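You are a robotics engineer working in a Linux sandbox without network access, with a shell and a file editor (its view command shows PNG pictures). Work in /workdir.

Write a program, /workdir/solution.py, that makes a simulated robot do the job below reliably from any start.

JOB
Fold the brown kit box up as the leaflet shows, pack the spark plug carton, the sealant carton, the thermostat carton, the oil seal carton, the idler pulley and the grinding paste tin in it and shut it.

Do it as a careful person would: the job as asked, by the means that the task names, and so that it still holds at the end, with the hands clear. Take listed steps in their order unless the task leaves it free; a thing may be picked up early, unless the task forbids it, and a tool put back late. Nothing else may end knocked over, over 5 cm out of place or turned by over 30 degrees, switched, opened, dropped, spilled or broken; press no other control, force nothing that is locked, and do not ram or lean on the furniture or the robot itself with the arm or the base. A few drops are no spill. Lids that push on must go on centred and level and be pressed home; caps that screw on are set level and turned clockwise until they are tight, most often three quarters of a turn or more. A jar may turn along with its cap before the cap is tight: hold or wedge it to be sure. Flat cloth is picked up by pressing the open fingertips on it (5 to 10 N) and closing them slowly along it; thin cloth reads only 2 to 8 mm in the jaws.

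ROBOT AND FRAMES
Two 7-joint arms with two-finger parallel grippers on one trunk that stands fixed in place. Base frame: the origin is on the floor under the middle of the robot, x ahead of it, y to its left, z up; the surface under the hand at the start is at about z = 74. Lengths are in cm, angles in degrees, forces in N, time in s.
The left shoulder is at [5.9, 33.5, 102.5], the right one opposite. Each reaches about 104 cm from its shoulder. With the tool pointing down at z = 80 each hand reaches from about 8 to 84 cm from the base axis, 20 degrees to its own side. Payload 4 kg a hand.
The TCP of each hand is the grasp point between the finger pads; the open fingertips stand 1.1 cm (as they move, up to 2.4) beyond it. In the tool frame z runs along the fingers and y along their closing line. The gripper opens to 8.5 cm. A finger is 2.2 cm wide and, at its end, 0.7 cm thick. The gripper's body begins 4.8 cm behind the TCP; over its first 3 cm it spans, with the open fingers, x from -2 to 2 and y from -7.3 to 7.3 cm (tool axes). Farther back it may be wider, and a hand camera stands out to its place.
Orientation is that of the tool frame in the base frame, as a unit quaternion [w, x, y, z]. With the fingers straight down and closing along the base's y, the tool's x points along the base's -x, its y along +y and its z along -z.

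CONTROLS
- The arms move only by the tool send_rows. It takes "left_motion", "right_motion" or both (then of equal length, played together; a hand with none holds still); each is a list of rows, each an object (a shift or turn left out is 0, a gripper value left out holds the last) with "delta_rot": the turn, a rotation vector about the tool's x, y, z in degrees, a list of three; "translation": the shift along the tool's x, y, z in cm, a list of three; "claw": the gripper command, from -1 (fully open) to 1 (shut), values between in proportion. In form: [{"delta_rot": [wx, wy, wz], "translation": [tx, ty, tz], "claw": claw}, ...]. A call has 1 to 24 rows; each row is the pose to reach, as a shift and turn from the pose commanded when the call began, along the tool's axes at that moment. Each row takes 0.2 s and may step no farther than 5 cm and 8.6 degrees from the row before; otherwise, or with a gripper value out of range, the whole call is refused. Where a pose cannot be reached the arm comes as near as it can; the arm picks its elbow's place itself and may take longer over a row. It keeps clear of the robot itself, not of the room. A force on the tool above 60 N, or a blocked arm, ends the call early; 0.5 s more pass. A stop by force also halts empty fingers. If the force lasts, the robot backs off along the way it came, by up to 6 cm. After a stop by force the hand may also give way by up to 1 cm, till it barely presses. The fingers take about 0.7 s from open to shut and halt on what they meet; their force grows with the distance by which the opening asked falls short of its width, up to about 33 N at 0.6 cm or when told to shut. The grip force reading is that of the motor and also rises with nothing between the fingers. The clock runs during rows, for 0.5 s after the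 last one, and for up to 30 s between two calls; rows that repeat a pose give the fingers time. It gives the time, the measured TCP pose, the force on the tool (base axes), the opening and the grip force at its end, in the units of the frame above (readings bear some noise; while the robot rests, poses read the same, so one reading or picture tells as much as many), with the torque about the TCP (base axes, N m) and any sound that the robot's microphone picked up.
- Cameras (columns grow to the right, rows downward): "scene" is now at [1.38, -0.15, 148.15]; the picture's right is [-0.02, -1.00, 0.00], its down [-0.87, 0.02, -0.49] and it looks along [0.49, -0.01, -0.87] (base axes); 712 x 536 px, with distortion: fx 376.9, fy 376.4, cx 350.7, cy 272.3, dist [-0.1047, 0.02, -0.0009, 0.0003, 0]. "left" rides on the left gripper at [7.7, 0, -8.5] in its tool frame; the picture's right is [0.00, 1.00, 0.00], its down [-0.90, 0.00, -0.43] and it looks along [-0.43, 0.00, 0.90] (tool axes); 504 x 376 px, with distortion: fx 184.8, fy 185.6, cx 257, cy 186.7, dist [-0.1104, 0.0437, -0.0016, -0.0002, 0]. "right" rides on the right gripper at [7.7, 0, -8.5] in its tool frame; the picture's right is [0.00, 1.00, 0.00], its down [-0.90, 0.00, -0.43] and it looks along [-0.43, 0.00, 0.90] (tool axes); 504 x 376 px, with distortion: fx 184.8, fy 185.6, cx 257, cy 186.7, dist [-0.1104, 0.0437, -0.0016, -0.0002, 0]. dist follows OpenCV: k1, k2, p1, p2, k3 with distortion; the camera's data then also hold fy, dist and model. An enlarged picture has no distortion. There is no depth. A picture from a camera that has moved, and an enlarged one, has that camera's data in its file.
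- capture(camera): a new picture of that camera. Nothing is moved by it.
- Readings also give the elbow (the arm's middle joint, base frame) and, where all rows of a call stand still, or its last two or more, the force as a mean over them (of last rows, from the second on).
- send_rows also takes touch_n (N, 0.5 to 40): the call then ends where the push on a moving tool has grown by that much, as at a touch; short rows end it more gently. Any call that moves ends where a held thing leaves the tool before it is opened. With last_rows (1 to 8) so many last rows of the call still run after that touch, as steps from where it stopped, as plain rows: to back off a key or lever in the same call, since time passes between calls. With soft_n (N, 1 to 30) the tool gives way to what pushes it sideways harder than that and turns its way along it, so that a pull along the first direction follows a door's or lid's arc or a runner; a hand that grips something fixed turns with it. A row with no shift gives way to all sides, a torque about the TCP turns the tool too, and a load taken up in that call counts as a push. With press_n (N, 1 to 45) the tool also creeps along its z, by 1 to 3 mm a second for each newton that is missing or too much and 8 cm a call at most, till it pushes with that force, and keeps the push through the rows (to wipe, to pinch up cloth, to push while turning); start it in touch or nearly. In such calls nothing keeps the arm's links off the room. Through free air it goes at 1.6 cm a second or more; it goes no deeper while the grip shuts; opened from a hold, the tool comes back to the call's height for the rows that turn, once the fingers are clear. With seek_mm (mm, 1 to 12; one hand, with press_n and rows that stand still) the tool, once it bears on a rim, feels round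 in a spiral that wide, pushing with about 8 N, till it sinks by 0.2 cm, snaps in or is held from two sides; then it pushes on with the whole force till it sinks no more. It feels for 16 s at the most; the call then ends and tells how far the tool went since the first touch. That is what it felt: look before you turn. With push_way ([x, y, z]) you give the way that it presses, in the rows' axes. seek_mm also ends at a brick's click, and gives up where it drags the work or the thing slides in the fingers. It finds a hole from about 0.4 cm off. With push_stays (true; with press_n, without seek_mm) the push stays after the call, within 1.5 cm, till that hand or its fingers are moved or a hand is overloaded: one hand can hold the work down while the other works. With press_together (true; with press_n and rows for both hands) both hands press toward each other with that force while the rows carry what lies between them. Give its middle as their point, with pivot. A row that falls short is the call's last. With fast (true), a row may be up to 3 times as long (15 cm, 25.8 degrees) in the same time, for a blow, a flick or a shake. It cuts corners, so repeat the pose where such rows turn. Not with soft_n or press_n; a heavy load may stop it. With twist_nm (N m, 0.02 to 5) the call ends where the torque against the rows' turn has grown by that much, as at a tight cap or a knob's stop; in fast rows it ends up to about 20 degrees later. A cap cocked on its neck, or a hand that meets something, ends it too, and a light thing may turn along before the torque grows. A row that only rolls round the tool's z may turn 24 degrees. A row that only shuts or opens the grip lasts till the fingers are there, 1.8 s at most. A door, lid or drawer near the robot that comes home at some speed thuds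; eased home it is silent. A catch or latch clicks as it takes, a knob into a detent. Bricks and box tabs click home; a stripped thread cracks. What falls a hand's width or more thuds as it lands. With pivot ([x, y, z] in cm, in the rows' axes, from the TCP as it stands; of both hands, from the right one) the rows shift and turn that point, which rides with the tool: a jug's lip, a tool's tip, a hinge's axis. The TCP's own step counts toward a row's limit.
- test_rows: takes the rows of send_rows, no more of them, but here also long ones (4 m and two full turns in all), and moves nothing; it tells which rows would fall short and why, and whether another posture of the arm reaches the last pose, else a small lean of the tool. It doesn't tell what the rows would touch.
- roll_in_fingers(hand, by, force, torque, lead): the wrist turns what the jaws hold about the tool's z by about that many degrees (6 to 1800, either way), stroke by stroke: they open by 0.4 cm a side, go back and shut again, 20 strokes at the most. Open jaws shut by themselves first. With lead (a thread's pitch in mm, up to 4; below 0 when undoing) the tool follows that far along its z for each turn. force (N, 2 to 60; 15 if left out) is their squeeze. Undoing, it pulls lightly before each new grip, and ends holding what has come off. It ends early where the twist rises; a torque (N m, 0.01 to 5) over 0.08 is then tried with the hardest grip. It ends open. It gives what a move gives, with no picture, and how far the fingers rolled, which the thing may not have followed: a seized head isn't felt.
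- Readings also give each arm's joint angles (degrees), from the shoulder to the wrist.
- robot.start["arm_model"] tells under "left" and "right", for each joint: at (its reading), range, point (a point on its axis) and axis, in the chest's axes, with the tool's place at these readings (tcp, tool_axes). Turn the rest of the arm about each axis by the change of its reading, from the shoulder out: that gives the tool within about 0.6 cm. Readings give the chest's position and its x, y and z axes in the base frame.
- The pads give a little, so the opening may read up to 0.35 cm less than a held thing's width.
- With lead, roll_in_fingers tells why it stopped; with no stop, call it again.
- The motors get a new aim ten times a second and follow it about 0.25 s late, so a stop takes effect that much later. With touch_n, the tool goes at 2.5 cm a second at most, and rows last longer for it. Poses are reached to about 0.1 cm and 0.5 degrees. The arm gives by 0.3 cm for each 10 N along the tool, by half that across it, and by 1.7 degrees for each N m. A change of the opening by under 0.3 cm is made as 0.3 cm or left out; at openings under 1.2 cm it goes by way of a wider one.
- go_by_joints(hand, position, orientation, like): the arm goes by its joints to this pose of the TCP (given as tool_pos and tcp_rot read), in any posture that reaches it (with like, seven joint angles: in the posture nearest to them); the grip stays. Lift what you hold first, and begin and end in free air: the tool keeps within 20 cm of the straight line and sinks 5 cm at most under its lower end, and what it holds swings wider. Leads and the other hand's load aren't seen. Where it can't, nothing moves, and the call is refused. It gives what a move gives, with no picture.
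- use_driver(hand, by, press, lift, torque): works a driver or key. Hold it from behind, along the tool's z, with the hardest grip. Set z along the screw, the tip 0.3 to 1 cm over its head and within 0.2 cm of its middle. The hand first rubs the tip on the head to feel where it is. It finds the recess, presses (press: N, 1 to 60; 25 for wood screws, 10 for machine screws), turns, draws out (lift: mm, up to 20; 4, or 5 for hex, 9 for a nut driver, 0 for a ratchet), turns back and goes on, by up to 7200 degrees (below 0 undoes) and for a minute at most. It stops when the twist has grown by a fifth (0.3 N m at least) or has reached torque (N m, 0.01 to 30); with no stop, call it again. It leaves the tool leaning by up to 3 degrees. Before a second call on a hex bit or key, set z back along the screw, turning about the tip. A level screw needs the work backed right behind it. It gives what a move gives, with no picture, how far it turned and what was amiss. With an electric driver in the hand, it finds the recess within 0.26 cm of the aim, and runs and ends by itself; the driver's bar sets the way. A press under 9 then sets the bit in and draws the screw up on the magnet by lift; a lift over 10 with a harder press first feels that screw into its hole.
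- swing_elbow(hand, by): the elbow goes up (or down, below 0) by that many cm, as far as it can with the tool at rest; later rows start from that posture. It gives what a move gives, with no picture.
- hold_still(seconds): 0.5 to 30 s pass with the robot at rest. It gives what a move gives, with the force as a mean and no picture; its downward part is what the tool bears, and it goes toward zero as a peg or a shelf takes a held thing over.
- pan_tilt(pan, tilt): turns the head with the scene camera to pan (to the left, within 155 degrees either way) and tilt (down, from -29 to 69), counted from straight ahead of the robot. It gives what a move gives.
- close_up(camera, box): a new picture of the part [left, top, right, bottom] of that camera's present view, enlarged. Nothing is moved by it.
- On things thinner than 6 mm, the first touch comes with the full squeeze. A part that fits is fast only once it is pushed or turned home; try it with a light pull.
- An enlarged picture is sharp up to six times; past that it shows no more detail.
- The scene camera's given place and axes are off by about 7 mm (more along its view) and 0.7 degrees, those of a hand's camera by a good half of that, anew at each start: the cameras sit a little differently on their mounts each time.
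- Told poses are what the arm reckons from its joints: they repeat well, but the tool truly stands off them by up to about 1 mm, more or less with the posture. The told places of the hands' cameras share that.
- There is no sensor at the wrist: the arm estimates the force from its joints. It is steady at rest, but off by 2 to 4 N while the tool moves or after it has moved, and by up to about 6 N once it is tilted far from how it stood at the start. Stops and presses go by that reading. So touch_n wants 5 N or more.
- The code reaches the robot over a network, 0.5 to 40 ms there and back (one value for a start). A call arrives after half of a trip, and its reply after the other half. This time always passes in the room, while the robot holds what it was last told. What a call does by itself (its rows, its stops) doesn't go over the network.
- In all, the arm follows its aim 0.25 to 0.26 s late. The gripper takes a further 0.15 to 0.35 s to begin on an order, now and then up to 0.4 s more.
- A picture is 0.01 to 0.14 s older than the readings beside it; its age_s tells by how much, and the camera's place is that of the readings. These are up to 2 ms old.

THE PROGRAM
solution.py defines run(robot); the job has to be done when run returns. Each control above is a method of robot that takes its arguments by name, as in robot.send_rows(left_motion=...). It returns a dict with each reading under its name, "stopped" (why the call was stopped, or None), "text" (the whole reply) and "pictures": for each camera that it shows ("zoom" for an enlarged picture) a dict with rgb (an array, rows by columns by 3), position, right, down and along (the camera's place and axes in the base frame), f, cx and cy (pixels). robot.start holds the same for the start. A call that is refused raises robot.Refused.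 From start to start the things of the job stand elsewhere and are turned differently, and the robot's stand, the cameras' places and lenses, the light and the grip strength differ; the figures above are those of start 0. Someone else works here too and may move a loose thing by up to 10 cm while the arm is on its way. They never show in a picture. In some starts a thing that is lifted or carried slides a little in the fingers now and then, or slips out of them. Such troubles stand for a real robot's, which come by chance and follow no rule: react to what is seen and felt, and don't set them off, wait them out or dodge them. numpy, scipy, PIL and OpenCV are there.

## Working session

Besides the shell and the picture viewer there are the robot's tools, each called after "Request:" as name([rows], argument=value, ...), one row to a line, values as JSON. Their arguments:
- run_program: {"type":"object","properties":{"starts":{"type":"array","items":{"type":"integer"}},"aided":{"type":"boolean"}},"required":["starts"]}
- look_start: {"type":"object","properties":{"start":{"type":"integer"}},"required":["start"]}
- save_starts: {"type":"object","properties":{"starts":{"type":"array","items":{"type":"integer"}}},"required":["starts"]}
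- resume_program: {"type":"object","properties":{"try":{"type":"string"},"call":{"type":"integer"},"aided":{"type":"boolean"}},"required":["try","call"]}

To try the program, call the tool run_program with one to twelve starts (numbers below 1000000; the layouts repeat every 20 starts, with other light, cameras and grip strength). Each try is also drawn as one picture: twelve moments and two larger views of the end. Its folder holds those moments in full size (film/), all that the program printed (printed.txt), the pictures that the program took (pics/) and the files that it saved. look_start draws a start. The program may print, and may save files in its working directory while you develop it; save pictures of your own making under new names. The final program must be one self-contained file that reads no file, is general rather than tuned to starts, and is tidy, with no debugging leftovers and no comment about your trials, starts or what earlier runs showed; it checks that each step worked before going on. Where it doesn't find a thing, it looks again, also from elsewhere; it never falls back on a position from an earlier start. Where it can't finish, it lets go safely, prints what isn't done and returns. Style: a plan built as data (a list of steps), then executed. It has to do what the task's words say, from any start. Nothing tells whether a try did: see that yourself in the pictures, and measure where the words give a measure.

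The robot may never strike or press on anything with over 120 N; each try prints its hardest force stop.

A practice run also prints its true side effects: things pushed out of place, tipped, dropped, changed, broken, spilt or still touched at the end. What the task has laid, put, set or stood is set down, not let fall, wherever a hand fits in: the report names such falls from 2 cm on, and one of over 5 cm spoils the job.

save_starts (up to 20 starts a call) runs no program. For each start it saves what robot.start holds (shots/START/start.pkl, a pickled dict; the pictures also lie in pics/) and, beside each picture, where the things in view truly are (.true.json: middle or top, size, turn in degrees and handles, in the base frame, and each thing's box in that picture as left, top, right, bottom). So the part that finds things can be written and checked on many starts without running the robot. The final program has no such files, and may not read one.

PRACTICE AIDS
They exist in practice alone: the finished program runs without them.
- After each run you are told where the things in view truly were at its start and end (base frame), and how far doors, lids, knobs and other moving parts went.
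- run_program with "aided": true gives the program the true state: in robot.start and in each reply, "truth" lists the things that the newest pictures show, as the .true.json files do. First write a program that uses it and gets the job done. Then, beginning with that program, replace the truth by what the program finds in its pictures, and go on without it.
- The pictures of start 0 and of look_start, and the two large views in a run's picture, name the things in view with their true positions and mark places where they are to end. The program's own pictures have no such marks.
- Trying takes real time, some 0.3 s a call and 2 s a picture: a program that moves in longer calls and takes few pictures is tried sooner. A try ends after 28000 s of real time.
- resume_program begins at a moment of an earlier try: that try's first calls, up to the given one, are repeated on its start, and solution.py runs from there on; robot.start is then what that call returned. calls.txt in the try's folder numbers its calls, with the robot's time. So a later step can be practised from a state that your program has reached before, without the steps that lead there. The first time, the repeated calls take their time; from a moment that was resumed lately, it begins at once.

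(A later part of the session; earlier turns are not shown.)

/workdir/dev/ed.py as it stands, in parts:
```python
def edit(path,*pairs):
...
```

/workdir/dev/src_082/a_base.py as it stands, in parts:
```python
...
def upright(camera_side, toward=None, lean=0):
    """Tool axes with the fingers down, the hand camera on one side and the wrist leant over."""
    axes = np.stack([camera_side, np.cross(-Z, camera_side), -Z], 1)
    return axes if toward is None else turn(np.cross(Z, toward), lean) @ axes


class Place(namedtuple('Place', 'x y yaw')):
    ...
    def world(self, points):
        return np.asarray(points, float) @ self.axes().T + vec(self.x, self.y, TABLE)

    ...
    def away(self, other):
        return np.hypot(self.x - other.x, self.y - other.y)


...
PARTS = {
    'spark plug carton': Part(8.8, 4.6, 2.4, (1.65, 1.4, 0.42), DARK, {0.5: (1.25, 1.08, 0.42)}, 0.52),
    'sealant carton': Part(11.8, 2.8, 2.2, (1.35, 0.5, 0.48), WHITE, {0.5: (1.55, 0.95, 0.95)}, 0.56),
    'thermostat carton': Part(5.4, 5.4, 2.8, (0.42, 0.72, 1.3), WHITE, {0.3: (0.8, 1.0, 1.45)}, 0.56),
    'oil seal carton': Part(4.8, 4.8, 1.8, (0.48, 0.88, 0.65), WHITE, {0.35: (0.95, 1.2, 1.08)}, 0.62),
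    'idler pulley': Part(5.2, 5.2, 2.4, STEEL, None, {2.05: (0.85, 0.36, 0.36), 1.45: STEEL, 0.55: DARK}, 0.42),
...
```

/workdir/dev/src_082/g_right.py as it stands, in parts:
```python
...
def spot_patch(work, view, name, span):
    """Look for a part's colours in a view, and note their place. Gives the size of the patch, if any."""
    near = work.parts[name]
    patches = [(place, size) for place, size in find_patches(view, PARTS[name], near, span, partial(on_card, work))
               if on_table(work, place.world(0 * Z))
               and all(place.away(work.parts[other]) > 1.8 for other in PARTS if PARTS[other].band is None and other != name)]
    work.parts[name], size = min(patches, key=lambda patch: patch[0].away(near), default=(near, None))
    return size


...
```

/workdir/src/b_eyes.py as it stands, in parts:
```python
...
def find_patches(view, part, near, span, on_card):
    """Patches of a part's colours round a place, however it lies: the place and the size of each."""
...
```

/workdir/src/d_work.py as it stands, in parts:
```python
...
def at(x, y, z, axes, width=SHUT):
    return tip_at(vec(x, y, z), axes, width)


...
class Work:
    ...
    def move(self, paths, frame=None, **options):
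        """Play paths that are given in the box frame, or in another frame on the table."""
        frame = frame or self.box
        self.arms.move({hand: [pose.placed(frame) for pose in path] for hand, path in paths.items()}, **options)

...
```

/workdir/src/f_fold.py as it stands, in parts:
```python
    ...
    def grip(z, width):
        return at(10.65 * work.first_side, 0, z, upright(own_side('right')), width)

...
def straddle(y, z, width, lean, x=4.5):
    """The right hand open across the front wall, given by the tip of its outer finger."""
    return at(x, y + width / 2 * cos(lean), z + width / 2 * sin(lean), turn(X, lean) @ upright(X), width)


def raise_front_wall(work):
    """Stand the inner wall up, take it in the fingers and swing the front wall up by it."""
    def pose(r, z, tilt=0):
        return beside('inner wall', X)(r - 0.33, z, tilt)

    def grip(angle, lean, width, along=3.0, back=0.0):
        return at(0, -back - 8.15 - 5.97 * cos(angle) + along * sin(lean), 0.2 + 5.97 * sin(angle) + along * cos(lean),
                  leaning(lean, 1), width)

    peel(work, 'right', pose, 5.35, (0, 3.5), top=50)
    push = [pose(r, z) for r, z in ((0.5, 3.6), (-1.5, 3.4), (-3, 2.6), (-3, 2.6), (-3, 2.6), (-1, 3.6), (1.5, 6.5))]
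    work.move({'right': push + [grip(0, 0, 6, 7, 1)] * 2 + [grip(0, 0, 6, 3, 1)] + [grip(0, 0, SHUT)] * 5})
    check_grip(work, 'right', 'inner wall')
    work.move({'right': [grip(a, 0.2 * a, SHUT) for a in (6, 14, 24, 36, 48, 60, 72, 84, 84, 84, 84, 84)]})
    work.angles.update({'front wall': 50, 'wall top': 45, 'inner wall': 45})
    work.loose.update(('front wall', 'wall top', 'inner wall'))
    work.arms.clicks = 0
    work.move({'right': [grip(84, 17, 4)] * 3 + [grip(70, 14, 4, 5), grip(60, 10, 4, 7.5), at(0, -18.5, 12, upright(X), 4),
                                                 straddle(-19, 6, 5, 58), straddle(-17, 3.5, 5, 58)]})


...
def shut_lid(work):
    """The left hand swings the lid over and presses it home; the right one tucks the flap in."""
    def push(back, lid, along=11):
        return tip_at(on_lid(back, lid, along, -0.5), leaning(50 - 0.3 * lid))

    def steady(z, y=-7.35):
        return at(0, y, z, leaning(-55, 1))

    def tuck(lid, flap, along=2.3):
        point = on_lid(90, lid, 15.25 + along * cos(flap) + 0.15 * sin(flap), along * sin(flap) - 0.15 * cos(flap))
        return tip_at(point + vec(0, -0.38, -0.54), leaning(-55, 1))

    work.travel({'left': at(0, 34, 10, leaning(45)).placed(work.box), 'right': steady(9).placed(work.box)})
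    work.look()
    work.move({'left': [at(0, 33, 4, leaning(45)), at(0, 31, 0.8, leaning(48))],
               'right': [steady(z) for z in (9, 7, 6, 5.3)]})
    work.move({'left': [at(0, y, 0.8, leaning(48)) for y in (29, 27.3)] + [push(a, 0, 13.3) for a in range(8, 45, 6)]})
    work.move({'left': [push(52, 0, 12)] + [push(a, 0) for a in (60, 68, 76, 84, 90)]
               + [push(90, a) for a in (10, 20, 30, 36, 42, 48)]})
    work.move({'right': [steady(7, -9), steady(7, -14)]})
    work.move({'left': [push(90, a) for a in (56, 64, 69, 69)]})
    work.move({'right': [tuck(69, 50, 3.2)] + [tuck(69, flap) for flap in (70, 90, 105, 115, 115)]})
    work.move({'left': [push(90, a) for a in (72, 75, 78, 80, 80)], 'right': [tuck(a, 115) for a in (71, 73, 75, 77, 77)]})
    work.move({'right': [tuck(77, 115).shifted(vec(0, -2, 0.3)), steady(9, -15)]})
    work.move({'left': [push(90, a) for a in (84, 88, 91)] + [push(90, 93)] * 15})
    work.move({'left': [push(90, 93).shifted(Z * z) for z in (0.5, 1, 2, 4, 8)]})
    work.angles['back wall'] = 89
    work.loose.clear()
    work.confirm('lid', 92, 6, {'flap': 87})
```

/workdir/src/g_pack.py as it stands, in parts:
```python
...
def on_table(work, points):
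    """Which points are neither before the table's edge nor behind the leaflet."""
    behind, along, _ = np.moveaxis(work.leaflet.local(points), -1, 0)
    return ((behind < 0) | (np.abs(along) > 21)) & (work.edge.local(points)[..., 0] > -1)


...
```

View /workdir/runs/091_start198/film.png

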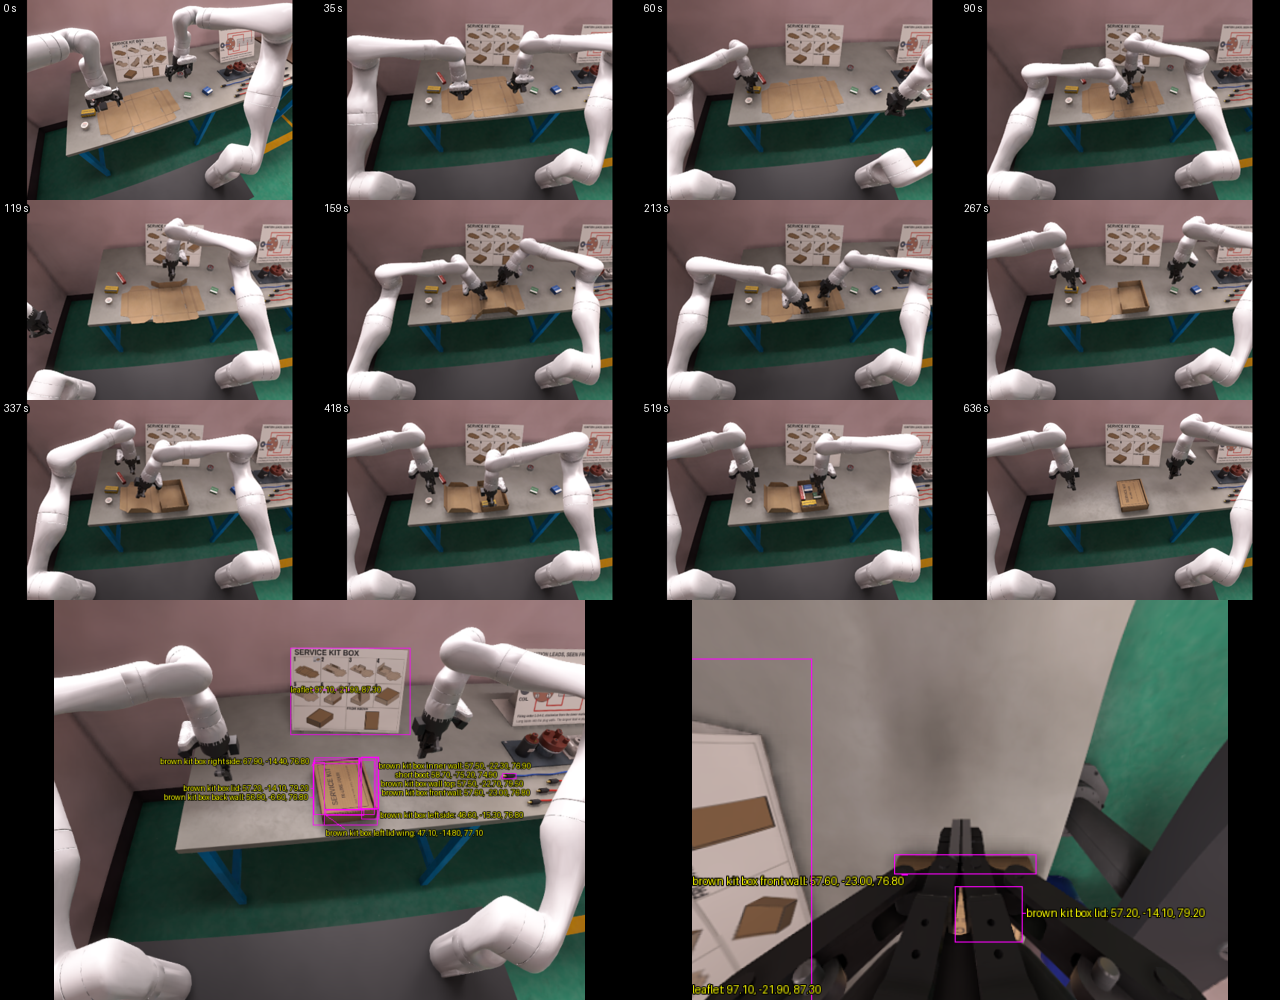

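```bash
cd /workdir; python3 - <<'E'
import sys; sys.path.insert(0,'dev')
from ed import edit
edit('src/f_fold.py',
("""    work.move({'right': [grip(84, 17, 4)] * 3 + [grip(70, 14, 4, 5), grip(60, 10, 4, 7.5), at(0, -18.5, 12, upright(X), 4),
                                                 straddle(-19, 6, 5, 58), straddle(-17, 3.5, 5, 58)]})
""","""    away = [grip(84, 17, 4)] * 3 + [grip(70, 14, 4, 5), grip(60, 10, 4, 7.5), at(0, -18.5, 12, upright(X), 4)]
    work.move({'right': away + [straddle(-19, 6, 5, 58), straddle(-17, 3.5, 5, 58)]})
"""),
("""    work.move({'left': [push(90, a) for a in (72, 75, 78, 80, 80)], 'right': [tuck(a, 115) for a in (71, 73, 75, 77, 77)]})
""","""    work.move({'left': [push(90, a) for a in (72, 75, 78, 80, 80)],
               'right': [tuck(a, 115) for a in (71, 73, 75, 77, 77)]})
"""))
edit('src/g_right.py',
("""    near = work.parts[name]
    patches = [(place, size) for place, size in find_patches(view, PARTS[name], near, span, partial(on_card, work))
               if on_table(work, place.world(0 * Z))
               and all(place.away(work.parts[other]) > 1.8 for other in PARTS if PARTS[other].band is None and other != name)]
""","""    near = work.parts[name]
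    lookalikes = [place for other, place in work.parts.items() if PARTS[other].band is None and other != name]
    patches = [(place, size) for place, size in find_patches(view, PARTS[name], near, span, partial(on_card, work))
               if on_table(work, place.world(0 * Z)) and all(place.away(other) > 1.8 for other in lookalikes)]
"""))
E
awk 'length>120{print FILENAME": "FNR": "length}' src/*.py; python3 dev/mk.py "save=1"
```

```text
(no output)
```

Request:
run_program(starts=[302,303,304,305,306,307,308,309,310,311,312,319], aided=true)

```text
start 302: the program ran to its end; ended at 625 s after 321 calls; force stops 0; side effects: none; picture: runs/092_start302/film.png
truly, at the start (base frame, cm): brown kit box middle [43.5, -12.8, 74.1], turned 6.0 degrees; spark plug carton middle [32.0, 33.9, 75.2], turned 43.0 degrees; brown kit box inside top [43.4, -12.7, 74.3], turned 6.0 degrees; sealant carton middle [48.7, 33.9, 75.1], turned 84.0 degrees; thermostat carton middle [49.0, -39.9, 75.4], turned -173.0 degrees; oil seal carton middle [38.5, -44.3, 74.9], turned 148.0 degrees; idler pulley middle [58.8, -38.1, 75.2], turned 46.0 degrees; grinding paste tin middle [41.6, 24.8, 75.2], turned -134.0 degrees; brown kit box right front ear middle [57.9, -22.1, 74.1], turned to -0.0 degrees (shut 90.0, open 0.0); brown kit box inner wall middle [45.3, -29.5, 74.1], turned to -0.0 degrees (shut 90.0, open 0.0); brown kit box wall top middle [45.0, -26.6, 74.1], turned to -0.0 degrees (shut 90.0, open 0.0); brown kit box front wall middle [44.6, -23.6, 74.1], turned to -0.0 degrees (shut 90.0, open 0.0); brown kit box right side middle [56.7, -11.4, 74.1], turned to 0.0 degrees (shut 90.0, open 0.0); brown kit box lid flap middle [40.1, 17.9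, 74.1], turned to 0.0 degrees (shut 90.0, open 0.0); brown kit box lid middle [41.2, 8.2, 74.1], turned to 0.0 degrees (shut 90.0, open 0.0); brown kit box right lid wing middle [53.3, 9.8, 74.1], turned to 0.0 degrees (shut 90.0, open 0.0)
truly, at the end (base frame, cm): brown kit box middle [42.1, -15.2, 74.1], turned 6.0 degrees; brown kit box wall top middle [42.8, -23.0, 79.5], turned to 85.3 degrees (shut 90.0, open 0.0); brown kit box front wall middle [42.9, -23.3, 76.8], turned to 89.5 degrees (shut 90.0, open 0.0); brown kit box inner wall middle [42.8, -22.6, 76.9], turned to 93.9 degrees (shut 90.0, open 0.0); brown kit box lid flap middle [42.7, -22.3, 77.0], turned to 88.8 degrees (shut 90.0, open 0.0); brown kit box left front ear middle [35.1, -23.7, 76.8], turned to 89.6 degrees (shut 90.0, open 0.0); brown kit box lid middle [42.0, -14.6, 79.3], turned to 91.4 degrees (shut 90.0, open 0.0); brown kit box right lid wing middle [52.1, -14.0, 77.3], turned to 92.1 degrees (shut 90.0, open 0.0); brown kit box left lid wing middle [31.9, -15.9, 77.3], turned to 91.3 degrees (shut 90.0, open 0.0); brown kit box right side middle [52.7, -14.1, 76.8], turned to 89.3 degrees (shut 90.0, open 0.0); brown kit box left side middle [31.4, -16.2, 76.8], turned to 89.3 degrees (shut 90.0, open 0.0); brown kit box back wall middle [41.3, -7.0, 76.8], turned to 89.7 degrees (shut 90.0, open 0.0); brown kit box left back ear middle [33.6, -8.1, 76.8], turned to 89.6 degrees (shut 90.0, open 0.0); short boot middle [38.8, -70.2, 74.9], turned -180.0 degrees; leaflet middle [72.7, 4.2, 87.3], turned -86.0 degrees; short boot middle [26.8, -73.7, 74.9], turned 0.0 degrees
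truly, parts that move: brown kit box right front ear turns from 90 (shut) to 0 (open) degrees: -0 at the start, -76.8 to 158.1 on the way, 89.6 at the end; brown kit box inner wall turns from 90 (shut) to 0 (open) degrees: -0 at the start, -0 to 128.4 on the way, 93.9 at the end; brown kit box wall top turns from 90 (shut) to 0 (open) degrees: -0 at the start, -1.3 to 85.6 on the way, 85.3 at the end; brown kit box front wall turns from 90 (shut) to 0 (open) degrees: -0 at the start, -0.1 to 90.5 on the way, 89.5 at the end; brown kit box right side turns from 90 (shut) to 0 (open) degrees: 0 at the start, 0 to 160.6 on the way, 89.3 at the end; brown kit box lid flap turns from 90 (shut) to 0 (open) degrees: 0 at the start, -1.6 to 123 on the way, 88.8 at the end; brown kit box lid turns from 90 (shut) to 0 (open) degrees: 0 at the start, -0.9 to 91.4 on the way, 91.4 at the end; brown kit box right lid wing turns from 90 (shut) to 0 (open) degrees: 0 at the start, 0 to 162.6 on the way, 92.1 at the end
find the blank: the cameras do not agree about the blank

start 303: the program ran to its end; ended at 695 s after 344 calls; force stops 0; side effects: none; picture: runs/092_start303/film.png
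truly, at the start (base frame, cm): brown kit box middle [55.3, -21.7, 74.1], turned 28.0 degrees; spark plug carton middle [51.0, 21.3, 75.2], turned -13.0 degrees; brown kit box inside top [55.2, -21.5, 74.3], turned 28.0 degrees; sealant carton middle [50.4, 32.1, 75.1], turned -15.0 degrees; thermostat carton middle [56.6, -49.1, 75.4], turned 117.0 degrees; oil seal carton middle [68.9, -42.3, 74.9], turned -153.0 degrees; idler pulley middle [63.8, -57.9, 75.2], turned -91.0 degrees; grinding paste tin middle [65.3, 28.4, 75.2], turned -121.0 degrees; brown kit box right lid wing middle [56.0, 3.0, 74.1], turned to 0.0 degrees (shut 90.0, open 0.0); brown kit box lid flap middle [40.7, 5.7, 74.1], turned to 0.0 degrees (shut 90.0, open 0.0); brown kit box lid middle [45.4, -3.0, 74.1], turned to -0.0 degrees (shut 90.0, open 0.0); brown kit box right back ear middle [62.0, -5.9, 74.1], turned to 0.0 degrees (shut 90.0, open 0.0); brown kit box left side middle [43.5, -27.9, 74.1], turned to 0.0 degrees (shut 90.0, open 0.0); brown kit box left front ear middle [48.6, -37.4, 74.1], turned to -0.0 degrees (shut 90.0, open 0.0); brown kit box back wall middle [50.2, -12.1, 74.1], turned to -0.0 degrees (shut 90.0, open 0.0); brown kit box left back ear middle [38.5, -18.4, 74.1], turned to 0.0 degrees (shut 90.0, open 0.0)
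truly, at the end (base frame, cm): brown kit box middle [51.5, -9.9, 74.1], turned 4.0 degrees; brown kit box wall top middle [52.1, -17.7, 79.5], turned to 83.1 degrees (shut 90.0, open 0.0); brown kit box front wall middle [52.1, -18.1, 76.8], turned to 89.5 degrees (shut 90.0, open 0.0); brown kit box inner wall middle [52.1, -17.4, 76.9], turned to 96.1 degrees (shut 90.0, open 0.0); brown kit box lid flap middle [52.0, -16.9, 76.9], turned to 86.5 degrees (shut 90.0, open 0.0); brown kit box left front ear middle [44.4, -18.3, 76.8], turned to 89.6 degrees (shut 90.0, open 0.0); brown kit box lid middle [51.4, -9.2, 79.3], turned to 93.4 degrees (shut 90.0, open 0.0); brown kit box right lid wing middle [61.6, -8.7, 77.2], turned to 92.6 degrees (shut 90.0, open 0.0); brown kit box left lid wing middle [41.3, -10.3, 77.2], turned to 90.2 degrees (shut 90.0, open 0.0); brown kit box right side middle [62.1, -9.1, 76.8], turned to 89.5 degrees (shut 90.0, open 0.0); brown kit box left side middle [40.9, -10.7, 76.8], turned to 89.5 degrees (shut 90.0, open 0.0); brown kit box back wall middle [50.9, -1.7, 76.8], turned to 87.8 degrees (shut 90.0, open 0.0); brown kit box left back ear middle [43.2, -2.7, 76.8], turned to 89.5 degrees (shut 90.0, open 0.0); leaflet middle [87.5, -13.3, 87.3], turned -81.0 degrees
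truly, parts that move: brown kit box right lid wing turns from 90 (shut) to 0 (open) degrees: 0 at the start, 0 to 163.8 on the way, 92.6 at the end; brown kit box lid flap turns from 90 (shut) to 0 (open) degrees: 0 at the start, -1.7 to 117.1 on the way, 86.5 at the end; brown kit box lid turns from 90 (shut) to 0 (open) degrees: -0 at the start, -0.9 to 93.4 on the way, 93.4 at the end; brown kit box right back ear turns from 90 (shut) to 0 (open) degrees: 0 at the start, -75.8 to 158.3 on the way, 86.9 at the end; brown kit box left side turns from 90 (shut) to 0 (open) degrees: 0 at the start, 0 to 160.8 on the way, 89.5 at the end; brown kit box left front ear turns from 90 (shut) to 0 (open) degrees: -0 at the start, -77.6 to 159 on the way, 89.6 at the end; brown kit box back wall turns from 90 (shut) to 0 (open) degrees: -0 at the start, -0.3 to 88.5 on the way, 87.8 at the end; brown kit box left back ear turns from 90 (shut) to 0 (open) degrees: 0 at the start, -77.5 to 158.2 on the way, 89.5 at the end
pack the thermostat carton: stopped in row 5 (right hand): the held thing left the tool; the commanded pose is now the measured one
pack the thermostat carton: stopped in row 9 (right hand): the held thing left the tool; the commanded pose is now the measured one

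start 304: the program ran to its end; ended at 666 s after 336 calls; force stops 0; side effects: none; picture: runs/092_start304/film.png
truly, at the start (base frame, cm): brown kit box middle [52.6, -18.4, 74.1], turned -24.0 degrees; spark plug carton middle [41.2, 30.6, 75.2], turned -8.0 degrees; brown kit box inside top [52.7, -18.2, 74.3], turned -24.0 degrees; sealant carton middle [67.8, 24.9, 75.1], turned 10.0 degrees; thermostat carton middle [37.0, -36.9, 75.4], turned 75.0 degrees; oil seal carton middle [36.8, -50.5, 74.9], turned 4.0 degrees; idler pulley middle [57.4, -42.1, 75.2], turned 60.0 degrees; grinding paste tin middle [41.6, 8.5, 75.2], turned -104.0 degrees; brown kit box right front ear middle [60.3, -33.7, 74.1], turned to -0.0 degrees (shut 90.0, open 0.0); brown kit box inner wall middle [45.7, -33.6, 74.1], turned to -0.0 degrees (shut 90.0, open 0.0); brown kit box wall top middle [46.9, -30.9, 74.1], turned to -0.0 degrees (shut 90.0, open 0.0); brown kit box front wall middle [48.1, -28.2, 74.1], turned to -0.0 degrees (shut 90.0, open 0.0); brown kit box left lid wing middle [50.3, 6.2, 74.1], turned to 0.0 degrees (shut 90.0, open 0.0); brown kit box right side middle [64.7, -23.9, 74.1], turned to 0.0 degrees (shut 90.0, open 0.0); short boot middle [48.8, -70.2, 74.9], turned -180.0 degrees; brown kit box left back ear middle [44.9, -3.1, 74.1], turned to 0.0 degrees (shut 90.0, open 0.0)
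truly, at the end (base frame, cm): brown kit box middle [52.5, -9.8, 74.1], turned 1.0 degrees; brown kit box wall top middle [52.7, -17.7, 79.5], turned to 82.2 degrees (shut 90.0, open 0.0); brown kit box front wall middle [52.7, -18.0, 76.8], turned to 89.5 degrees (shut 90.0, open 0.0); brown kit box inner wall middle [52.7, -17.3, 76.9], turned to 97.0 degrees (shut 90.0, open 0.0); brown kit box lid flap middle [52.7, -16.9, 76.9], turned to 87.4 degrees (shut 90.0, open 0.0); brown kit box left front ear middle [45.0, -17.8, 76.8], turned to 89.6 degrees (shut 90.0, open 0.0); brown kit box lid middle [52.5, -9.2, 79.3], turned to 92.6 degrees (shut 90.0, open 0.0); brown kit box left lid wing middle [42.3, -9.7, 77.3], turned to 90.0 degrees (shut 90.0, open 0.0); brown kit box right lid wing middle [62.7, -9.3, 77.3], turned to 91.6 degrees (shut 90.0, open 0.0); brown kit box left side middle [41.9, -10.0, 76.8], turned to 89.4 degrees (shut 90.0, open 0.0); brown kit box right side middle [63.2, -9.6, 76.8], turned to 89.4 degrees (shut 90.0, open 0.0); brown kit box back wall middle [52.4, -1.6, 76.8], turned to 88.5 degrees (shut 90.0, open 0.0); brown kit box left back ear middle [44.6, -2.1, 76.8], turned to 89.5 degrees (shut 90.0, open 0.0); leaflet middle [88.6, -13.3, 87.3], turned -105.0 degrees; short boot middle [48.8, -70.2, 74.9], turned -180.0 degrees
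truly, parts that move: brown kit box right front ear turns from 90 (shut) to 0 (open) degrees: -0 at the start, -75.8 to 159.2 on the way, 89.6 at the end; brown kit box inner wall turns from 90 (shut) to 0 (open) degrees: -0 at the start, -0 to 131.1 on the way, 97 at the end; brown kit box wall top turns from 90 (shut) to 0 (open) degrees: -0 at the start, -0.5 to 82.6 on the way, 82.2 at the end; brown kit box front wall turns from 90 (shut) to 0 (open) degrees: -0 at the start, -0.1 to 90.5 on the way, 89.5 at the end; brown kit box left lid wing turns from 90 (shut) to 0 (open) degrees: 0 at the start, 0 to 159.4 on the way, 90 at the end; brown kit box right side turns from 90 (shut) to 0 (open) degrees: 0 at the start, 0 to 160.3 on the way, 89.4 at the end; brown kit box left back ear turns from 90 (shut) to 0 (open) degrees: 0 at the start, -78.2 to 159.5 on the way, 89.5 at the end; brown kit box left front ear turns from 90 (shut) to 0 (open) degrees: -0 at the start, -78.2 to 159.3 on the way, 89.6 at the end

start 305: the program ran to its end; ended at 621 s after 305 calls; force stops 0; side effects: none; picture: runs/092_start305/film.png
truly, at the start (base frame, cm): brown kit box middle [50.0, -20.9, 74.1], turned -12.0 degrees; spark plug carton middle [65.2, 23.8, 75.2], turned -71.0 degrees; brown kit box inside top [50.0, -20.7, 74.3], turned -12.0 degrees; sealant carton middle [54.7, 24.1, 75.1], turned -97.0 degrees; thermostat carton middle [56.2, -52.5, 75.4], turned 129.0 degrees; oil seal carton middle [43.7, -49.4, 74.9], turned 57.0 degrees; idler pulley middle [68.8, -46.6, 75.2], turned -12.0 degrees; grinding paste tin middle [45.4, 22.4, 75.2], turned 24.0 degrees; brown kit box front wall middle [47.7, -31.5, 74.1], turned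 to -0.0 degrees (shut 90.0, open 0.0); brown kit box wall top middle [47.1, -34.4, 74.1], turned to -0.0 degrees (shut 90.0, open 0.0); brown kit box inner wall middle [46.4, -37.3, 74.1], turned to -0.0 degrees (shut 90.0, open 0.0); brown kit box left front ear middle [34.7, -28.6, 74.1], turned to -0.0 degrees (shut 90.0, open 0.0); brown kit box lid middle [54.5, -0.3, 74.1], turned to 0.0 degrees (shut 90.0, open 0.0); brown kit box lid flap middle [56.6, 9.4, 74.1], turned to 0.0 degrees (shut 90.0, open 0.0); brown kit box left side middle [37.0, -18.1, 74.1], turned to 0.0 degrees (shut 90.0, open 0.0); brown kit box left lid wing middle [42.6, 2.7, 74.1], turned to 0.0 degrees (shut 90.0, open 0.0)
truly, at the end (base frame, cm): brown kit box middle [53.2, -16.8, 74.1], turned 5.0 degrees; brown kit box wall top middle [53.9, -24.7, 79.5], turned to 80.6 degrees (shut 90.0, open 0.0); brown kit box front wall middle [53.9, -25.0, 76.8], turned to 89.5 degrees (shut 90.0, open 0.0); brown kit box inner wall middle [53.9, -24.3, 77.0], turned to 98.5 degrees (shut 90.0, open 0.0); brown kit box lid flap middle [53.8, -23.8, 76.9], turned to 86.4 degrees (shut 90.0, open 0.0); brown kit box left front ear middle [46.2, -25.3, 76.8], turned to 89.6 degrees (shut 90.0, open 0.0); brown kit box lid middle [53.1, -16.1, 79.3], turned to 93.4 degrees (shut 90.0, open 0.0); brown kit box left lid wing middle [43.0, -17.3, 77.2], turned to 90.4 degrees (shut 90.0, open 0.0); brown kit box left side middle [42.6, -17.8, 76.8], turned to 89.5 degrees (shut 90.0, open 0.0); brown kit box right lid wing middle [63.3, -15.5, 77.2], turned to 90.5 degrees (shut 90.0, open 0.0); brown kit box right side middle [63.8, -15.9, 76.8], turned to 89.5 degrees (shut 90.0, open 0.0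); brown kit box back wall middle [52.4, -8.6, 76.8], turned to 87.7 degrees (shut 90.0, open 0.0); brown kit box left back ear middle [44.8, -9.7, 76.8], turned to 89.7 degrees (shut 90.0, open 0.0); short boot middle [48.8, -75.2, 74.9], turned -180.0 degrees; leaflet middle [89.5, -11.5, 87.3], turned -97.0 degrees
truly, parts that move: brown kit box front wall turns from 90 (shut) to 0 (open) degrees: -0 at the start, -0.1 to 90.5 on the way, 89.5 at the end; brown kit box wall top turns from 90 (shut) to 0 (open) degrees: -0 at the start, -0 to 80.8 on the way, 80.6 at the end; brown kit box inner wall turns from 90 (shut) to 0 (open) degrees: -0 at the start, -0 to 130.4 on the way, 98.5 at the end; brown kit box left front ear turns from 90 (shut) to 0 (open) degrees: -0 at the start, -78.1 to 160 on the way, 89.6 at the end; brown kit box lid turns from 90 (shut) to 0 (open) degrees: 0 at the start, -0.9 to 93.4 on the way, 93.4 at the end; brown kit box lid flap turns from 90 (shut) to 0 (open) degrees: 0 at the start, -1.4 to 117.8 on the way, 86.4 at the end; brown kit box left side turns from 90 (shut) to 0 (open) degrees: 0 at the start, 0 to 161 on the way, 89.5 at the end; brown kit box left lid wing turns from 90 (shut) to 0 (open) degrees: 0 at the start, 0 to 160 on the way, 90.4 at the end

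start 306: the program ran to its end; ended at 742 s after 365 calls; force stops 0; side effects: none; picture: runs/092_start306/film.png
truly, at the start (base frame, cm): brown kit box middle [56.6, -18.4, 74.1], turned 8.0 degrees; spark plug carton middle [78.9, 15.0, 75.2], turned 132.0 degrees; brown kit box inside top [56.6, -18.2, 74.3], turned 8.0 degrees; sealant carton middle [68.6, 20.7, 75.1], turned 109.0 degrees; thermostat carton middle [55.4, -50.5, 75.4], turned -131.0 degrees; oil seal carton middle [53.6, -59.8, 74.9], turned 144.0 degrees; idler pulley middle [82.5, -51.2, 75.2], turned -98.0 degrees; grinding paste tin middle [49.2, 21.5, 75.2], turned 164.0 degrees; brown kit box left front ear middle [44.8, -30.8, 74.1], turned to -0.0 degrees (shut 90.0, open 0.0); brown kit box inner wall middle [58.8, -35.0, 74.1], turned to -0.0 degrees (shut 90.0, open 0.0); brown kit box wall top middle [58.4, -32.1, 74.1], turned to -0.0 degrees (shut 90.0, open 0.0); brown kit box lid middle [53.8, 2.6, 74.1], turned to 0.0 degrees (shut 90.0, open 0.0); brown kit box lid flap middle [52.5, 12.3, 74.1], turned to 0.0 degrees (shut 90.0, open 0.0); brown kit box front wall middle [58.0, -29.1, 74.1], turned to -0.0 degrees (shut 90.0, open 0.0); brown kit box right lid wing middle [65.9, 4.5, 74.1], turned to 0.0 degrees (shut 90.0, open 0.0); brown kit box left lid wing middle [41.6, 1.3, 74.1], turned to 0.0 degrees (shut 90.0, open 0.0)
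truly, at the end (base frame, cm): brown kit box middle [57.2, -15.2, 74.1], turned 3.0 degrees; brown kit box wall top middle [57.6, -23.0, 79.5], turned to 80.7 degrees (shut 90.0, open 0.0); brown kit box front wall middle [57.6, -23.4, 76.8], turned to 89.5 degrees (shut 90.0, open 0.0); brown kit box inner wall middle [57.5, -22.7, 77.0], turned to 98.5 degrees (shut 90.0, open 0.0); brown kit box lid flap middle [57.5, -22.2, 76.8], turned to 85.8 degrees (shut 90.0, open 0.0); brown kit box left front ear middle [49.8, -23.4, 76.8], turned to 89.6 degrees (shut 90.0, open 0.0); brown kit box lid middle [57.1, -14.5, 79.2], turned to 94.0 degrees (shut 90.0, open 0.0); brown kit box right side middle [67.8, -14.7, 76.8], turned to 89.6 degrees (shut 90.0, open 0.0); brown kit box right lid wing middle [67.3, -14.3, 77.2], turned to 90.4 degrees (shut 90.0, open 0.0); brown kit box left side middle [46.5, -15.7, 76.8], turned to 89.6 degrees (shut 90.0, open 0.0); brown kit box left lid wing middle [47.0, -15.2, 77.2], turned to 90.8 degrees (shut 90.0, open 0.0); brown kit box back wall middle [56.8, -6.9, 76.8], turned to 87.7 degrees (shut 90.0, open 0.0); brown kit box left back ear middle [49.1, -7.7, 76.8], turned to 89.8 degrees (shut 90.0, open 0.0); leaflet middle [91.1, -15.5, 87.3], turned -87.0 degrees
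truly, parts that move: brown kit box left front ear turns from 90 (shut) to 0 (open) degrees: -0 at the start, -78.4 to 159.6 on the way, 89.6 at the end; brown kit box inner wall turns from 90 (shut) to 0 (open) degrees: -0 at the start, -0 to 129.5 on the way, 98.5 at the end; brown kit box wall top turns from 90 (shut) to 0 (open) degrees: -0 at the start, -0 to 80.9 on the way, 80.7 at the end; brown kit box lid turns from 90 (shut) to 0 (open) degrees: 0 at the start, -0.9 to 94 on the way, 94 at the end; brown kit box lid flap turns from 90 (shut) to 0 (open) degrees: 0 at the start, -1.6 to 116.3 on the way, 85.8 at the end; brown kit box front wall turns from 90 (shut) to 0 (open) degrees: -0 at the start, -0.1 to 90.5 on the way, 89.5 at the end; brown kit box right lid wing turns from 90 (shut) to 0 (open) degrees: 0 at the start, 0 to 161 on the way, 90.4 at the end; brown kit box left lid wing turns from 90 (shut) to 0 (open) degrees: 0 at the start, 0 to 161.8 on the way, 90.8 at the end
roll the front wall over the ears: the inner wall is not in the fingers
pack the thermostat carton: stopped in row 7 (right hand): the held thing left the tool; the commanded pose is now the measured one
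pack the idler pulley: the idler pulley is not in the fingers
pack the idler pulley: stopped in row 7 (right hand): the held thing left the tool; the commanded pose is now the measured one

start 307: the program ran to its end; ended at 657 s after 318 calls; force stops 0; side effects: none; picture: runs/092_start307/film.png
truly, at the start (base frame, cm): brown kit box middle [55.9, 3.7, 74.1], turned 34.0 degrees; spark plug carton middle [60.8, 42.0, 75.2], turned -91.0 degrees; brown kit box inside top [55.8, 3.9, 74.3], turned 34.0 degrees; sealant carton middle [46.9, 43.8, 75.1], turned 68.0 degrees; thermostat carton middle [50.4, -29.0, 75.4], turned 66.0 degrees; oil seal carton middle [77.5, -24.1, 74.9], turned -83.0 degrees; idler pulley middle [71.6, -32.0, 75.2], turned 51.0 degrees; grinding paste tin middle [61.8, 32.8, 75.2], turned 26.0 degrees; brown kit box lid middle [44.0, 21.2, 74.1], turned to -0.0 degrees (shut 90.0, open 0.0); brown kit box right lid wing middle [53.9, 28.4, 74.1], turned to 0.0 degrees (shut 90.0, open 0.0); short boot middle [41.8, -63.7, 74.9], turned 0.0 degrees; brown kit box back wall middle [49.8, 12.7, 74.1], turned to -0.0 degrees (shut 90.0, open 0.0); brown kit box right back ear middle [60.8, 20.1, 74.1], turned to 0.0 degrees (shut 90.0, open 0.0); short boot middle [46.0, -69.7, 74.9], turned -180.0 degrees; brown kit box lid flap middle [38.4, 29.3, 74.1], turned to 0.0 degrees (shut 90.0, open 0.0); short boot middle [53.7, -60.2, 74.9], turned -180.0 degrees
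truly, at the end (base frame, cm): brown kit box middle [53.2, -1.8, 74.1], turned 7.0 degrees; brown kit box wall top middle [54.2, -9.6, 79.5], turned to 84.6 degrees (shut 90.0, open 0.0); brown kit box front wall middle [54.3, -9.9, 76.8], turned to 89.5 degrees (shut 90.0, open 0.0); brown kit box inner wall middle [54.2, -9.2, 76.9], turned to 94.6 degrees (shut 90.0, open 0.0); brown kit box lid flap middle [54.1, -8.8, 76.9], turned to 87.2 degrees (shut 90.0, open 0.0); brown kit box left front ear middle [46.6, -10.6, 76.8], turned to 89.6 degrees (shut 90.0, open 0.0); brown kit box lid middle [53.1, -1.2, 79.3], turned to 92.7 degrees (shut 90.0, open 0.0); brown kit box left lid wing middle [43.1, -2.8, 77.2], turned to 90.7 degrees (shut 90.0, open 0.0); brown kit box right lid wing middle [63.2, -0.2, 77.2], turned to 92.3 degrees (shut 90.0, open 0.0); brown kit box left side middle [42.6, -3.2, 76.8], turned to 89.4 degrees (shut 90.0, open 0.0); brown kit box right side middle [63.8, -0.4, 76.8], turned to 89.4 degrees (shut 90.0, open 0.0); brown kit box back wall middle [52.2, 6.4, 76.8], turned to 88.6 degrees (shut 90.0, open 0.0); brown kit box left back ear middle [44.5, 5.0, 76.8], turned to 89.5 degrees (shut 90.0, open 0.0); short boot middle [53.7, -60.2, 74.9], turned -180.0 degrees; leaflet middle [86.1, 3.9, 87.3], turned -83.0 degrees; short boot middle [41.8, -63.7, 74.9], turned 0.0 degrees
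truly, parts that move: brown kit box lid turns from 90 (shut) to 0 (open) degrees: -0 at the start, -0.9 to 92.7 on the way, 92.7 at the end; brown kit box right lid wing turns from 90 (shut) to 0 (open) degrees: 0 at the start, 0 to 163.5 on the way, 92.3 at the end; brown kit box back wall turns from 90 (shut) to 0 (open) degrees: -0 at the start, -0.2 to 88.6 on the way, 88.6 at the end; brown kit box right back ear turns from 90 (shut) to 0 (open) degrees: 0 at the start, -75.1 to 159.6 on the way, 87.8 at the end; brown kit box lid flap turns from 90 (shut) to 0 (open) degrees: 0 at the start, -2.4 to 116 on the way, 87.2 at the end; brown kit box left lid wing turns from 90 (shut) to 0 (open) degrees: 0 at the start, 0 to 160.3 on the way, 90.7 at the end; brown kit box left front ear turns from 90 (shut) to 0 (open) degrees: -0 at the start, -76.8 to 158.5 on the way, 89.6 at the end; brown kit box left back ear turns from 90 (shut) to 0 (open) degrees: 0 at the start, -76.8 to 159.4 on the way, 89.5 at the end
pack the spark plug carton: stopped in row 5 (left hand): the held thing left the tool; the commanded pose is now the measured one

start 308: the program ran to its end; ended at 621 s after 307 calls; force stops 0; side effects: none; picture: runs/092_start308/film.png
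truly, at the start (base frame, cm): brown kit box middle [57.3, -7.8, 74.1], turned -12.0 degrees; spark plug carton middle [50.3, 32.0, 75.2], turned -80.0 degrees; brown kit box inside top [57.3, -7.6, 74.3], turned -12.0 degrees; sealant carton middle [82.1, 26.1, 75.1], turned 116.0 degrees; thermostat carton middle [42.3, -30.4, 75.4], turned -28.0 degrees; oil seal carton middle [47.0, -42.9, 74.9], turned 136.0 degrees; idler pulley middle [72.9, -37.5, 75.2], turned 147.0 degrees; grinding paste tin middle [60.2, 37.0, 75.2], turned -136.0 degrees; brown kit box inner wall middle [53.8, -24.2, 74.1], turned to -0.0 degrees (shut 90.0, open 0.0); brown kit box wall top middle [54.4, -21.3, 74.1], turned to -0.0 degrees (shut 90.0, open 0.0); brown kit box front wall middle [55.0, -18.4, 74.1], turned to -0.0 degrees (shut 90.0, open 0.0); brown kit box right front ear middle [68.0, -21.1, 74.1], turned to -0.0 degrees (shut 90.0, open 0.0); brown kit box left lid wing middle [49.8, 15.8, 74.1], turned to 0.0 degrees (shut 90.0, open 0.0); brown kit box left front ear middle [42.0, -15.5, 74.1], turned to -0.0 degrees (shut 90.0, open 0.0); brown kit box left back ear middle [46.6, 5.5, 74.1], turned to 0.0 degrees (shut 90.0, open 0.0); brown kit box right side middle [70.3, -10.6, 74.1], turned to 0.0 degrees (shut 90.0, open 0.0)
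truly, at the end (base frame, cm): brown kit box middle [56.3, -7.8, 74.1], turned -2.0 degrees; brown kit box wall top middle [56.1, -15.7, 79.5], turned to 82.8 degrees (shut 90.0, open 0.0); brown kit box front wall middle [56.1, -16.0, 76.8], turned to 89.5 degrees (shut 90.0, open 0.0); brown kit box inner wall middle [56.1, -15.3, 76.9], turned to 96.3 degrees (shut 90.0, open 0.0); brown kit box lid flap middle [56.1, -14.9, 76.9], turned to 87.9 degrees (shut 90.0, open 0.0); brown kit box left front ear middle [48.3, -15.5, 76.8], turned to 89.6 degrees (shut 90.0, open 0.0); brown kit box lid middle [56.3, -7.3, 79.3], turned to 92.2 degrees (shut 90.0, open 0.0); brown kit box right lid wing middle [66.5, -7.8, 77.2], turned to 90.9 degrees (shut 90.0, open 0.0); brown kit box left lid wing middle [46.1, -7.3, 77.2], turned to 89.6 degrees (shut 90.0, open 0.0); brown kit box right side middle [67.0, -8.1, 76.8], turned to 89.4 degrees (shut 90.0, open 0.0); brown kit box left side middle [45.6, -7.6, 76.8], turned to 89.4 degrees (shut 90.0, open 0.0); brown kit box back wall middle [56.5, 0.4, 76.8], turned to 89.0 degrees (shut 90.0, open 0.0); brown kit box left back ear middle [48.8, 0.2, 76.8], turned to 89.5 degrees (shut 90.0, open 0.0); short boot middle [53.7, -65.2, 74.9], turned -180.0 degrees; short boot middle [41.8, -68.7, 74.9], turned 0.0 degrees
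truly, parts that move: brown kit box inner wall turns from 90 (shut) to 0 (open) degrees: -0 at the start, -0 to 131 on the way, 96.3 at the end; brown kit box wall top turns from 90 (shut) to 0 (open) degrees: -0 at the start, -0 to 83.1 on the way, 82.8 at the end; brown kit box front wall turns from 90 (shut) to 0 (open) degrees: -0 at the start, -0.1 to 90.5 on the way, 89.5 at the end; brown kit box right front ear turns from 90 (shut) to 0 (open) degrees: -0 at the start, -75.7 to 159 on the way, 89.6 at the end; brown kit box left lid wing turns from 90 (shut) to 0 (open) degrees: 0 at the start, 0 to 158.6 on the way, 89.6 at the end; brown kit box left front ear turns from 90 (shut) to 0 (open) degrees: -0 at the start, -76.7 to 159.7 on the way, 89.6 at the end; brown kit box left back ear turns from 90 (shut) to 0 (open) degrees: 0 at the start, -76.6 to 158 on the way, 89.5 at the end; brown kit box right side turns from 90 (shut) to 0 (open) degrees: 0 at the start, 0 to 160.3 on the way, 89.4 at the end

start 309: the program ran to its end; ended at 667 s after 327 calls; force stops 0; side effects: none; picture: runs/092_start309/film.png
truly, at the start (base frame, cm): brown kit box middle [58.5, -17.3, 74.1], turned 14.0 degrees; spark plug carton middle [50.8, 20.8, 75.2], turned -2.0 degrees; brown kit box inside top [58.4, -17.1, 74.3], turned 14.0 degrees; sealant carton middle [71.3, 21.0, 75.1], turned 82.0 degrees; thermostat carton middle [37.0, -42.3, 75.4], turned -9.0 degrees; oil seal carton middle [46.6, -50.3, 74.9], turned 143.0 degrees; idler pulley middle [62.1, -45.8, 75.2], turned -51.0 degrees; grinding paste tin middle [50.0, 31.2, 75.2], turned 3.0 degrees; brown kit box left front ear middle [48.2, -31.0, 74.1], turned to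 -0.0 degrees (shut 90.0, open 0.0); brown kit box left side middle [45.6, -20.6, 74.1], turned to 0.0 degrees (shut 90.0, open 0.0); brown kit box front wall middle [61.2, -27.7, 74.1], turned to -0.0 degrees (shut 90.0, open 0.0); brown kit box wall top middle [61.9, -30.6, 74.1], turned to -0.0 degrees (shut 90.0, open 0.0); brown kit box lid flap middle [50.8, 12.8, 74.1], turned to 0.0 degrees (shut 90.0, open 0.0); brown kit box inner wall middle [62.6, -33.5, 74.1], turned to -0.0 degrees (shut 90.0, open 0.0); brown kit box left lid wing middle [41.3, 0.5, 74.1], turned to 0.0 degrees (shut 90.0, open 0.0); brown kit box lid middle [53.2, 3.2, 74.1], turned to 0.0 degrees (shut 90.0, open 0.0)
truly, at the end (base frame, cm): brown kit box middle [55.3, -10.5, 74.1], turned 2.0 degrees; brown kit box wall top middle [55.5, -18.4, 79.5], turned to 83.9 degrees (shut 90.0, open 0.0); brown kit box front wall middle [55.5, -18.7, 76.8], turned to 89.5 degrees (shut 90.0, open 0.0); brown kit box inner wall middle [55.5, -18.0, 76.9], turned to 95.2 degrees (shut 90.0, open 0.0); brown kit box lid flap middle [55.5, -17.5, 77.0], turned to 86.5 degrees (shut 90.0, open 0.0); brown kit box left front ear middle [47.8, -18.6, 76.8], turned to 89.6 degrees (shut 90.0, open 0.0); brown kit box lid middle [55.3, -9.8, 79.3], turned to 93.3 degrees (shut 90.0, open 0.0); brown kit box right lid wing middle [65.4, -9.8, 77.3], turned to 91.3 degrees (shut 90.0, open 0.0); brown kit box right side middle [66.0, -10.2, 76.8], turned to 89.5 degrees (shut 90.0, open 0.0); brown kit box left lid wing middle [45.1, -10.4, 77.3], turned to 91.5 degrees (shut 90.0, open 0.0); brown kit box left side middle [44.6, -10.8, 76.8], turned to 89.5 degrees (shut 90.0, open 0.0); brown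 kit box back wall middle [55.0, -2.3, 76.8], turned to 87.7 degrees (shut 90.0, open 0.0); brown kit box left back ear middle [47.3, -2.9, 76.8], turned to 89.5 degrees (shut 90.0, open 0.0); leaflet middle [88.3, -15.8, 87.3], turned -99.0 degrees
truly, parts that move: brown kit box left front ear turns from 90 (shut) to 0 (open) degrees: -0 at the start, -77.6 to 158.8 on the way, 89.6 at the end; brown kit box left side turns from 90 (shut) to 0 (open) degrees: 0 at the start, 0 to 160.8 on the way, 89.5 at the end; brown kit box front wall turns from 90 (shut) to 0 (open) degrees: -0 at the start, -0.1 to 90.5 on the way, 89.5 at the end; brown kit box wall top turns from 90 (shut) to 0 (open) degrees: -0 at the start, -0 to 84.2 on the way, 83.9 at the end; brown kit box lid flap turns from 90 (shut) to 0 (open) degrees: 0 at the start, -1.3 to 117 on the way, 86.5 at the end; brown kit box inner wall turns from 90 (shut) to 0 (open) degrees: -0 at the start, -0 to 129.7 on the way, 95.2 at the end; brown kit box left lid wing turns from 90 (shut) to 0 (open) degrees: 0 at the start, 0 to 161.9 on the way, 91.5 at the end; brown kit box lid turns from 90 (shut) to 0 (open) degrees: 0 at the start, -1 to 93.3 on the way, 93.3 at the end
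roll the front wall over the ears: the inner wall is not in the fingers

start 310: the program ran to its end; ended at 681 s after 335 calls; force stops 0; side effects: none; picture: runs/092_start310/film.png
truly, at the start (base frame, cm): brown kit box middle [44.5, -7.0, 74.1], turned 7.0 degrees; spark plug carton middle [34.7, 29.8, 75.2], turned 170.0 degrees; brown kit box inside top [44.5, -6.8, 74.3], turned 7.0 degrees; sealant carton middle [60.3, 31.9, 75.1], turned -80.0 degrees; thermostat carton middle [38.7, -40.7, 75.4], turned 18.0 degrees; oil seal carton middle [46.8, -35.6, 74.9], turned 6.0 degrees; idler pulley middle [59.6, -36.3, 75.2], turned -179.0 degrees; grinding paste tin middle [40.4, 40.0, 75.2], turned -179.0 degrees; brown kit box wall top middle [46.1, -20.7, 74.1], turned to -0.0 degrees (shut 90.0, open 0.0); brown kit box inner wall middle [46.4, -23.6, 74.1], turned to -0.0 degrees (shut 90.0, open 0.0); brown kit box front wall middle [45.7, -17.7, 74.1], turned to -0.0 degrees (shut 90.0, open 0.0); brown kit box right front ear middle [58.9, -16.1, 74.1], turned to -0.0 degrees (shut 90.0, open 0.0); brown kit box right lid wing middle [54.2, 15.7, 74.1], turned to 0.0 degrees (shut 90.0, open 0.0); brown kit box lid flap middle [40.9, 23.8, 74.1], turned to 0.0 degrees (shut 90.0, open 0.0); brown kit box lid middle [42.1, 14.0, 74.1], turned to 0.0 degrees (shut 90.0, open 0.0); brown kit box right side middle [57.7, -5.5, 74.1], turned to 0.0 degrees (shut 90.0, open 0.0)
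truly, at the end (base frame, cm): brown kit box middle [44.2, -7.4, 74.1], turned 2.0 degrees; brown kit box wall top middle [44.5, -15.2, 79.5], turned to 84.6 degrees (shut 90.0, open 0.0); brown kit box front wall middle [44.5, -15.5, 76.8], turned to 89.5 degrees (shut 90.0, open 0.0); brown kit box inner wall middle [44.5, -14.8, 76.9], turned to 94.6 degrees (shut 90.0, open 0.0); brown kit box lid flap middle [44.4, -14.4, 76.8], turned to 87.2 degrees (shut 90.0, open 0.0); brown kit box left front ear middle [36.7, -15.4, 76.8], turned to 89.6 degrees (shut 90.0, open 0.0); brown kit box lid middle [44.2, -6.8, 79.2], turned to 92.8 degrees (shut 90.0, open 0.0); brown kit box left lid wing middle [34.1, -7.4, 77.2], turned to 91.1 degrees (shut 90.0, open 0.0); brown kit box right lid wing middle [54.4, -6.7, 77.2], turned to 91.4 degrees (shut 90.0, open 0.0); brown kit box left side middle [33.6, -7.7, 76.8], turned to 89.5 degrees (shut 90.0, open 0.0); brown kit box right side middle [54.9, -7.0, 76.8], turned to 89.5 degrees (shut 90.0, open 0.0); brown kit box back wall middle [44.0, 0.8, 76.8], turned to 88.9 degrees (shut 90.0, open 0.0); brown kit box left back ear middle [36.2, 0.2, 76.8], turned to 89.5 degrees (shut 90.0, open 0.0); leaflet middle [73.5, 2.4, 87.3], turned -91.0 degrees; short boot middle [38.8, -65.2, 74.9], turned -180.0 degrees
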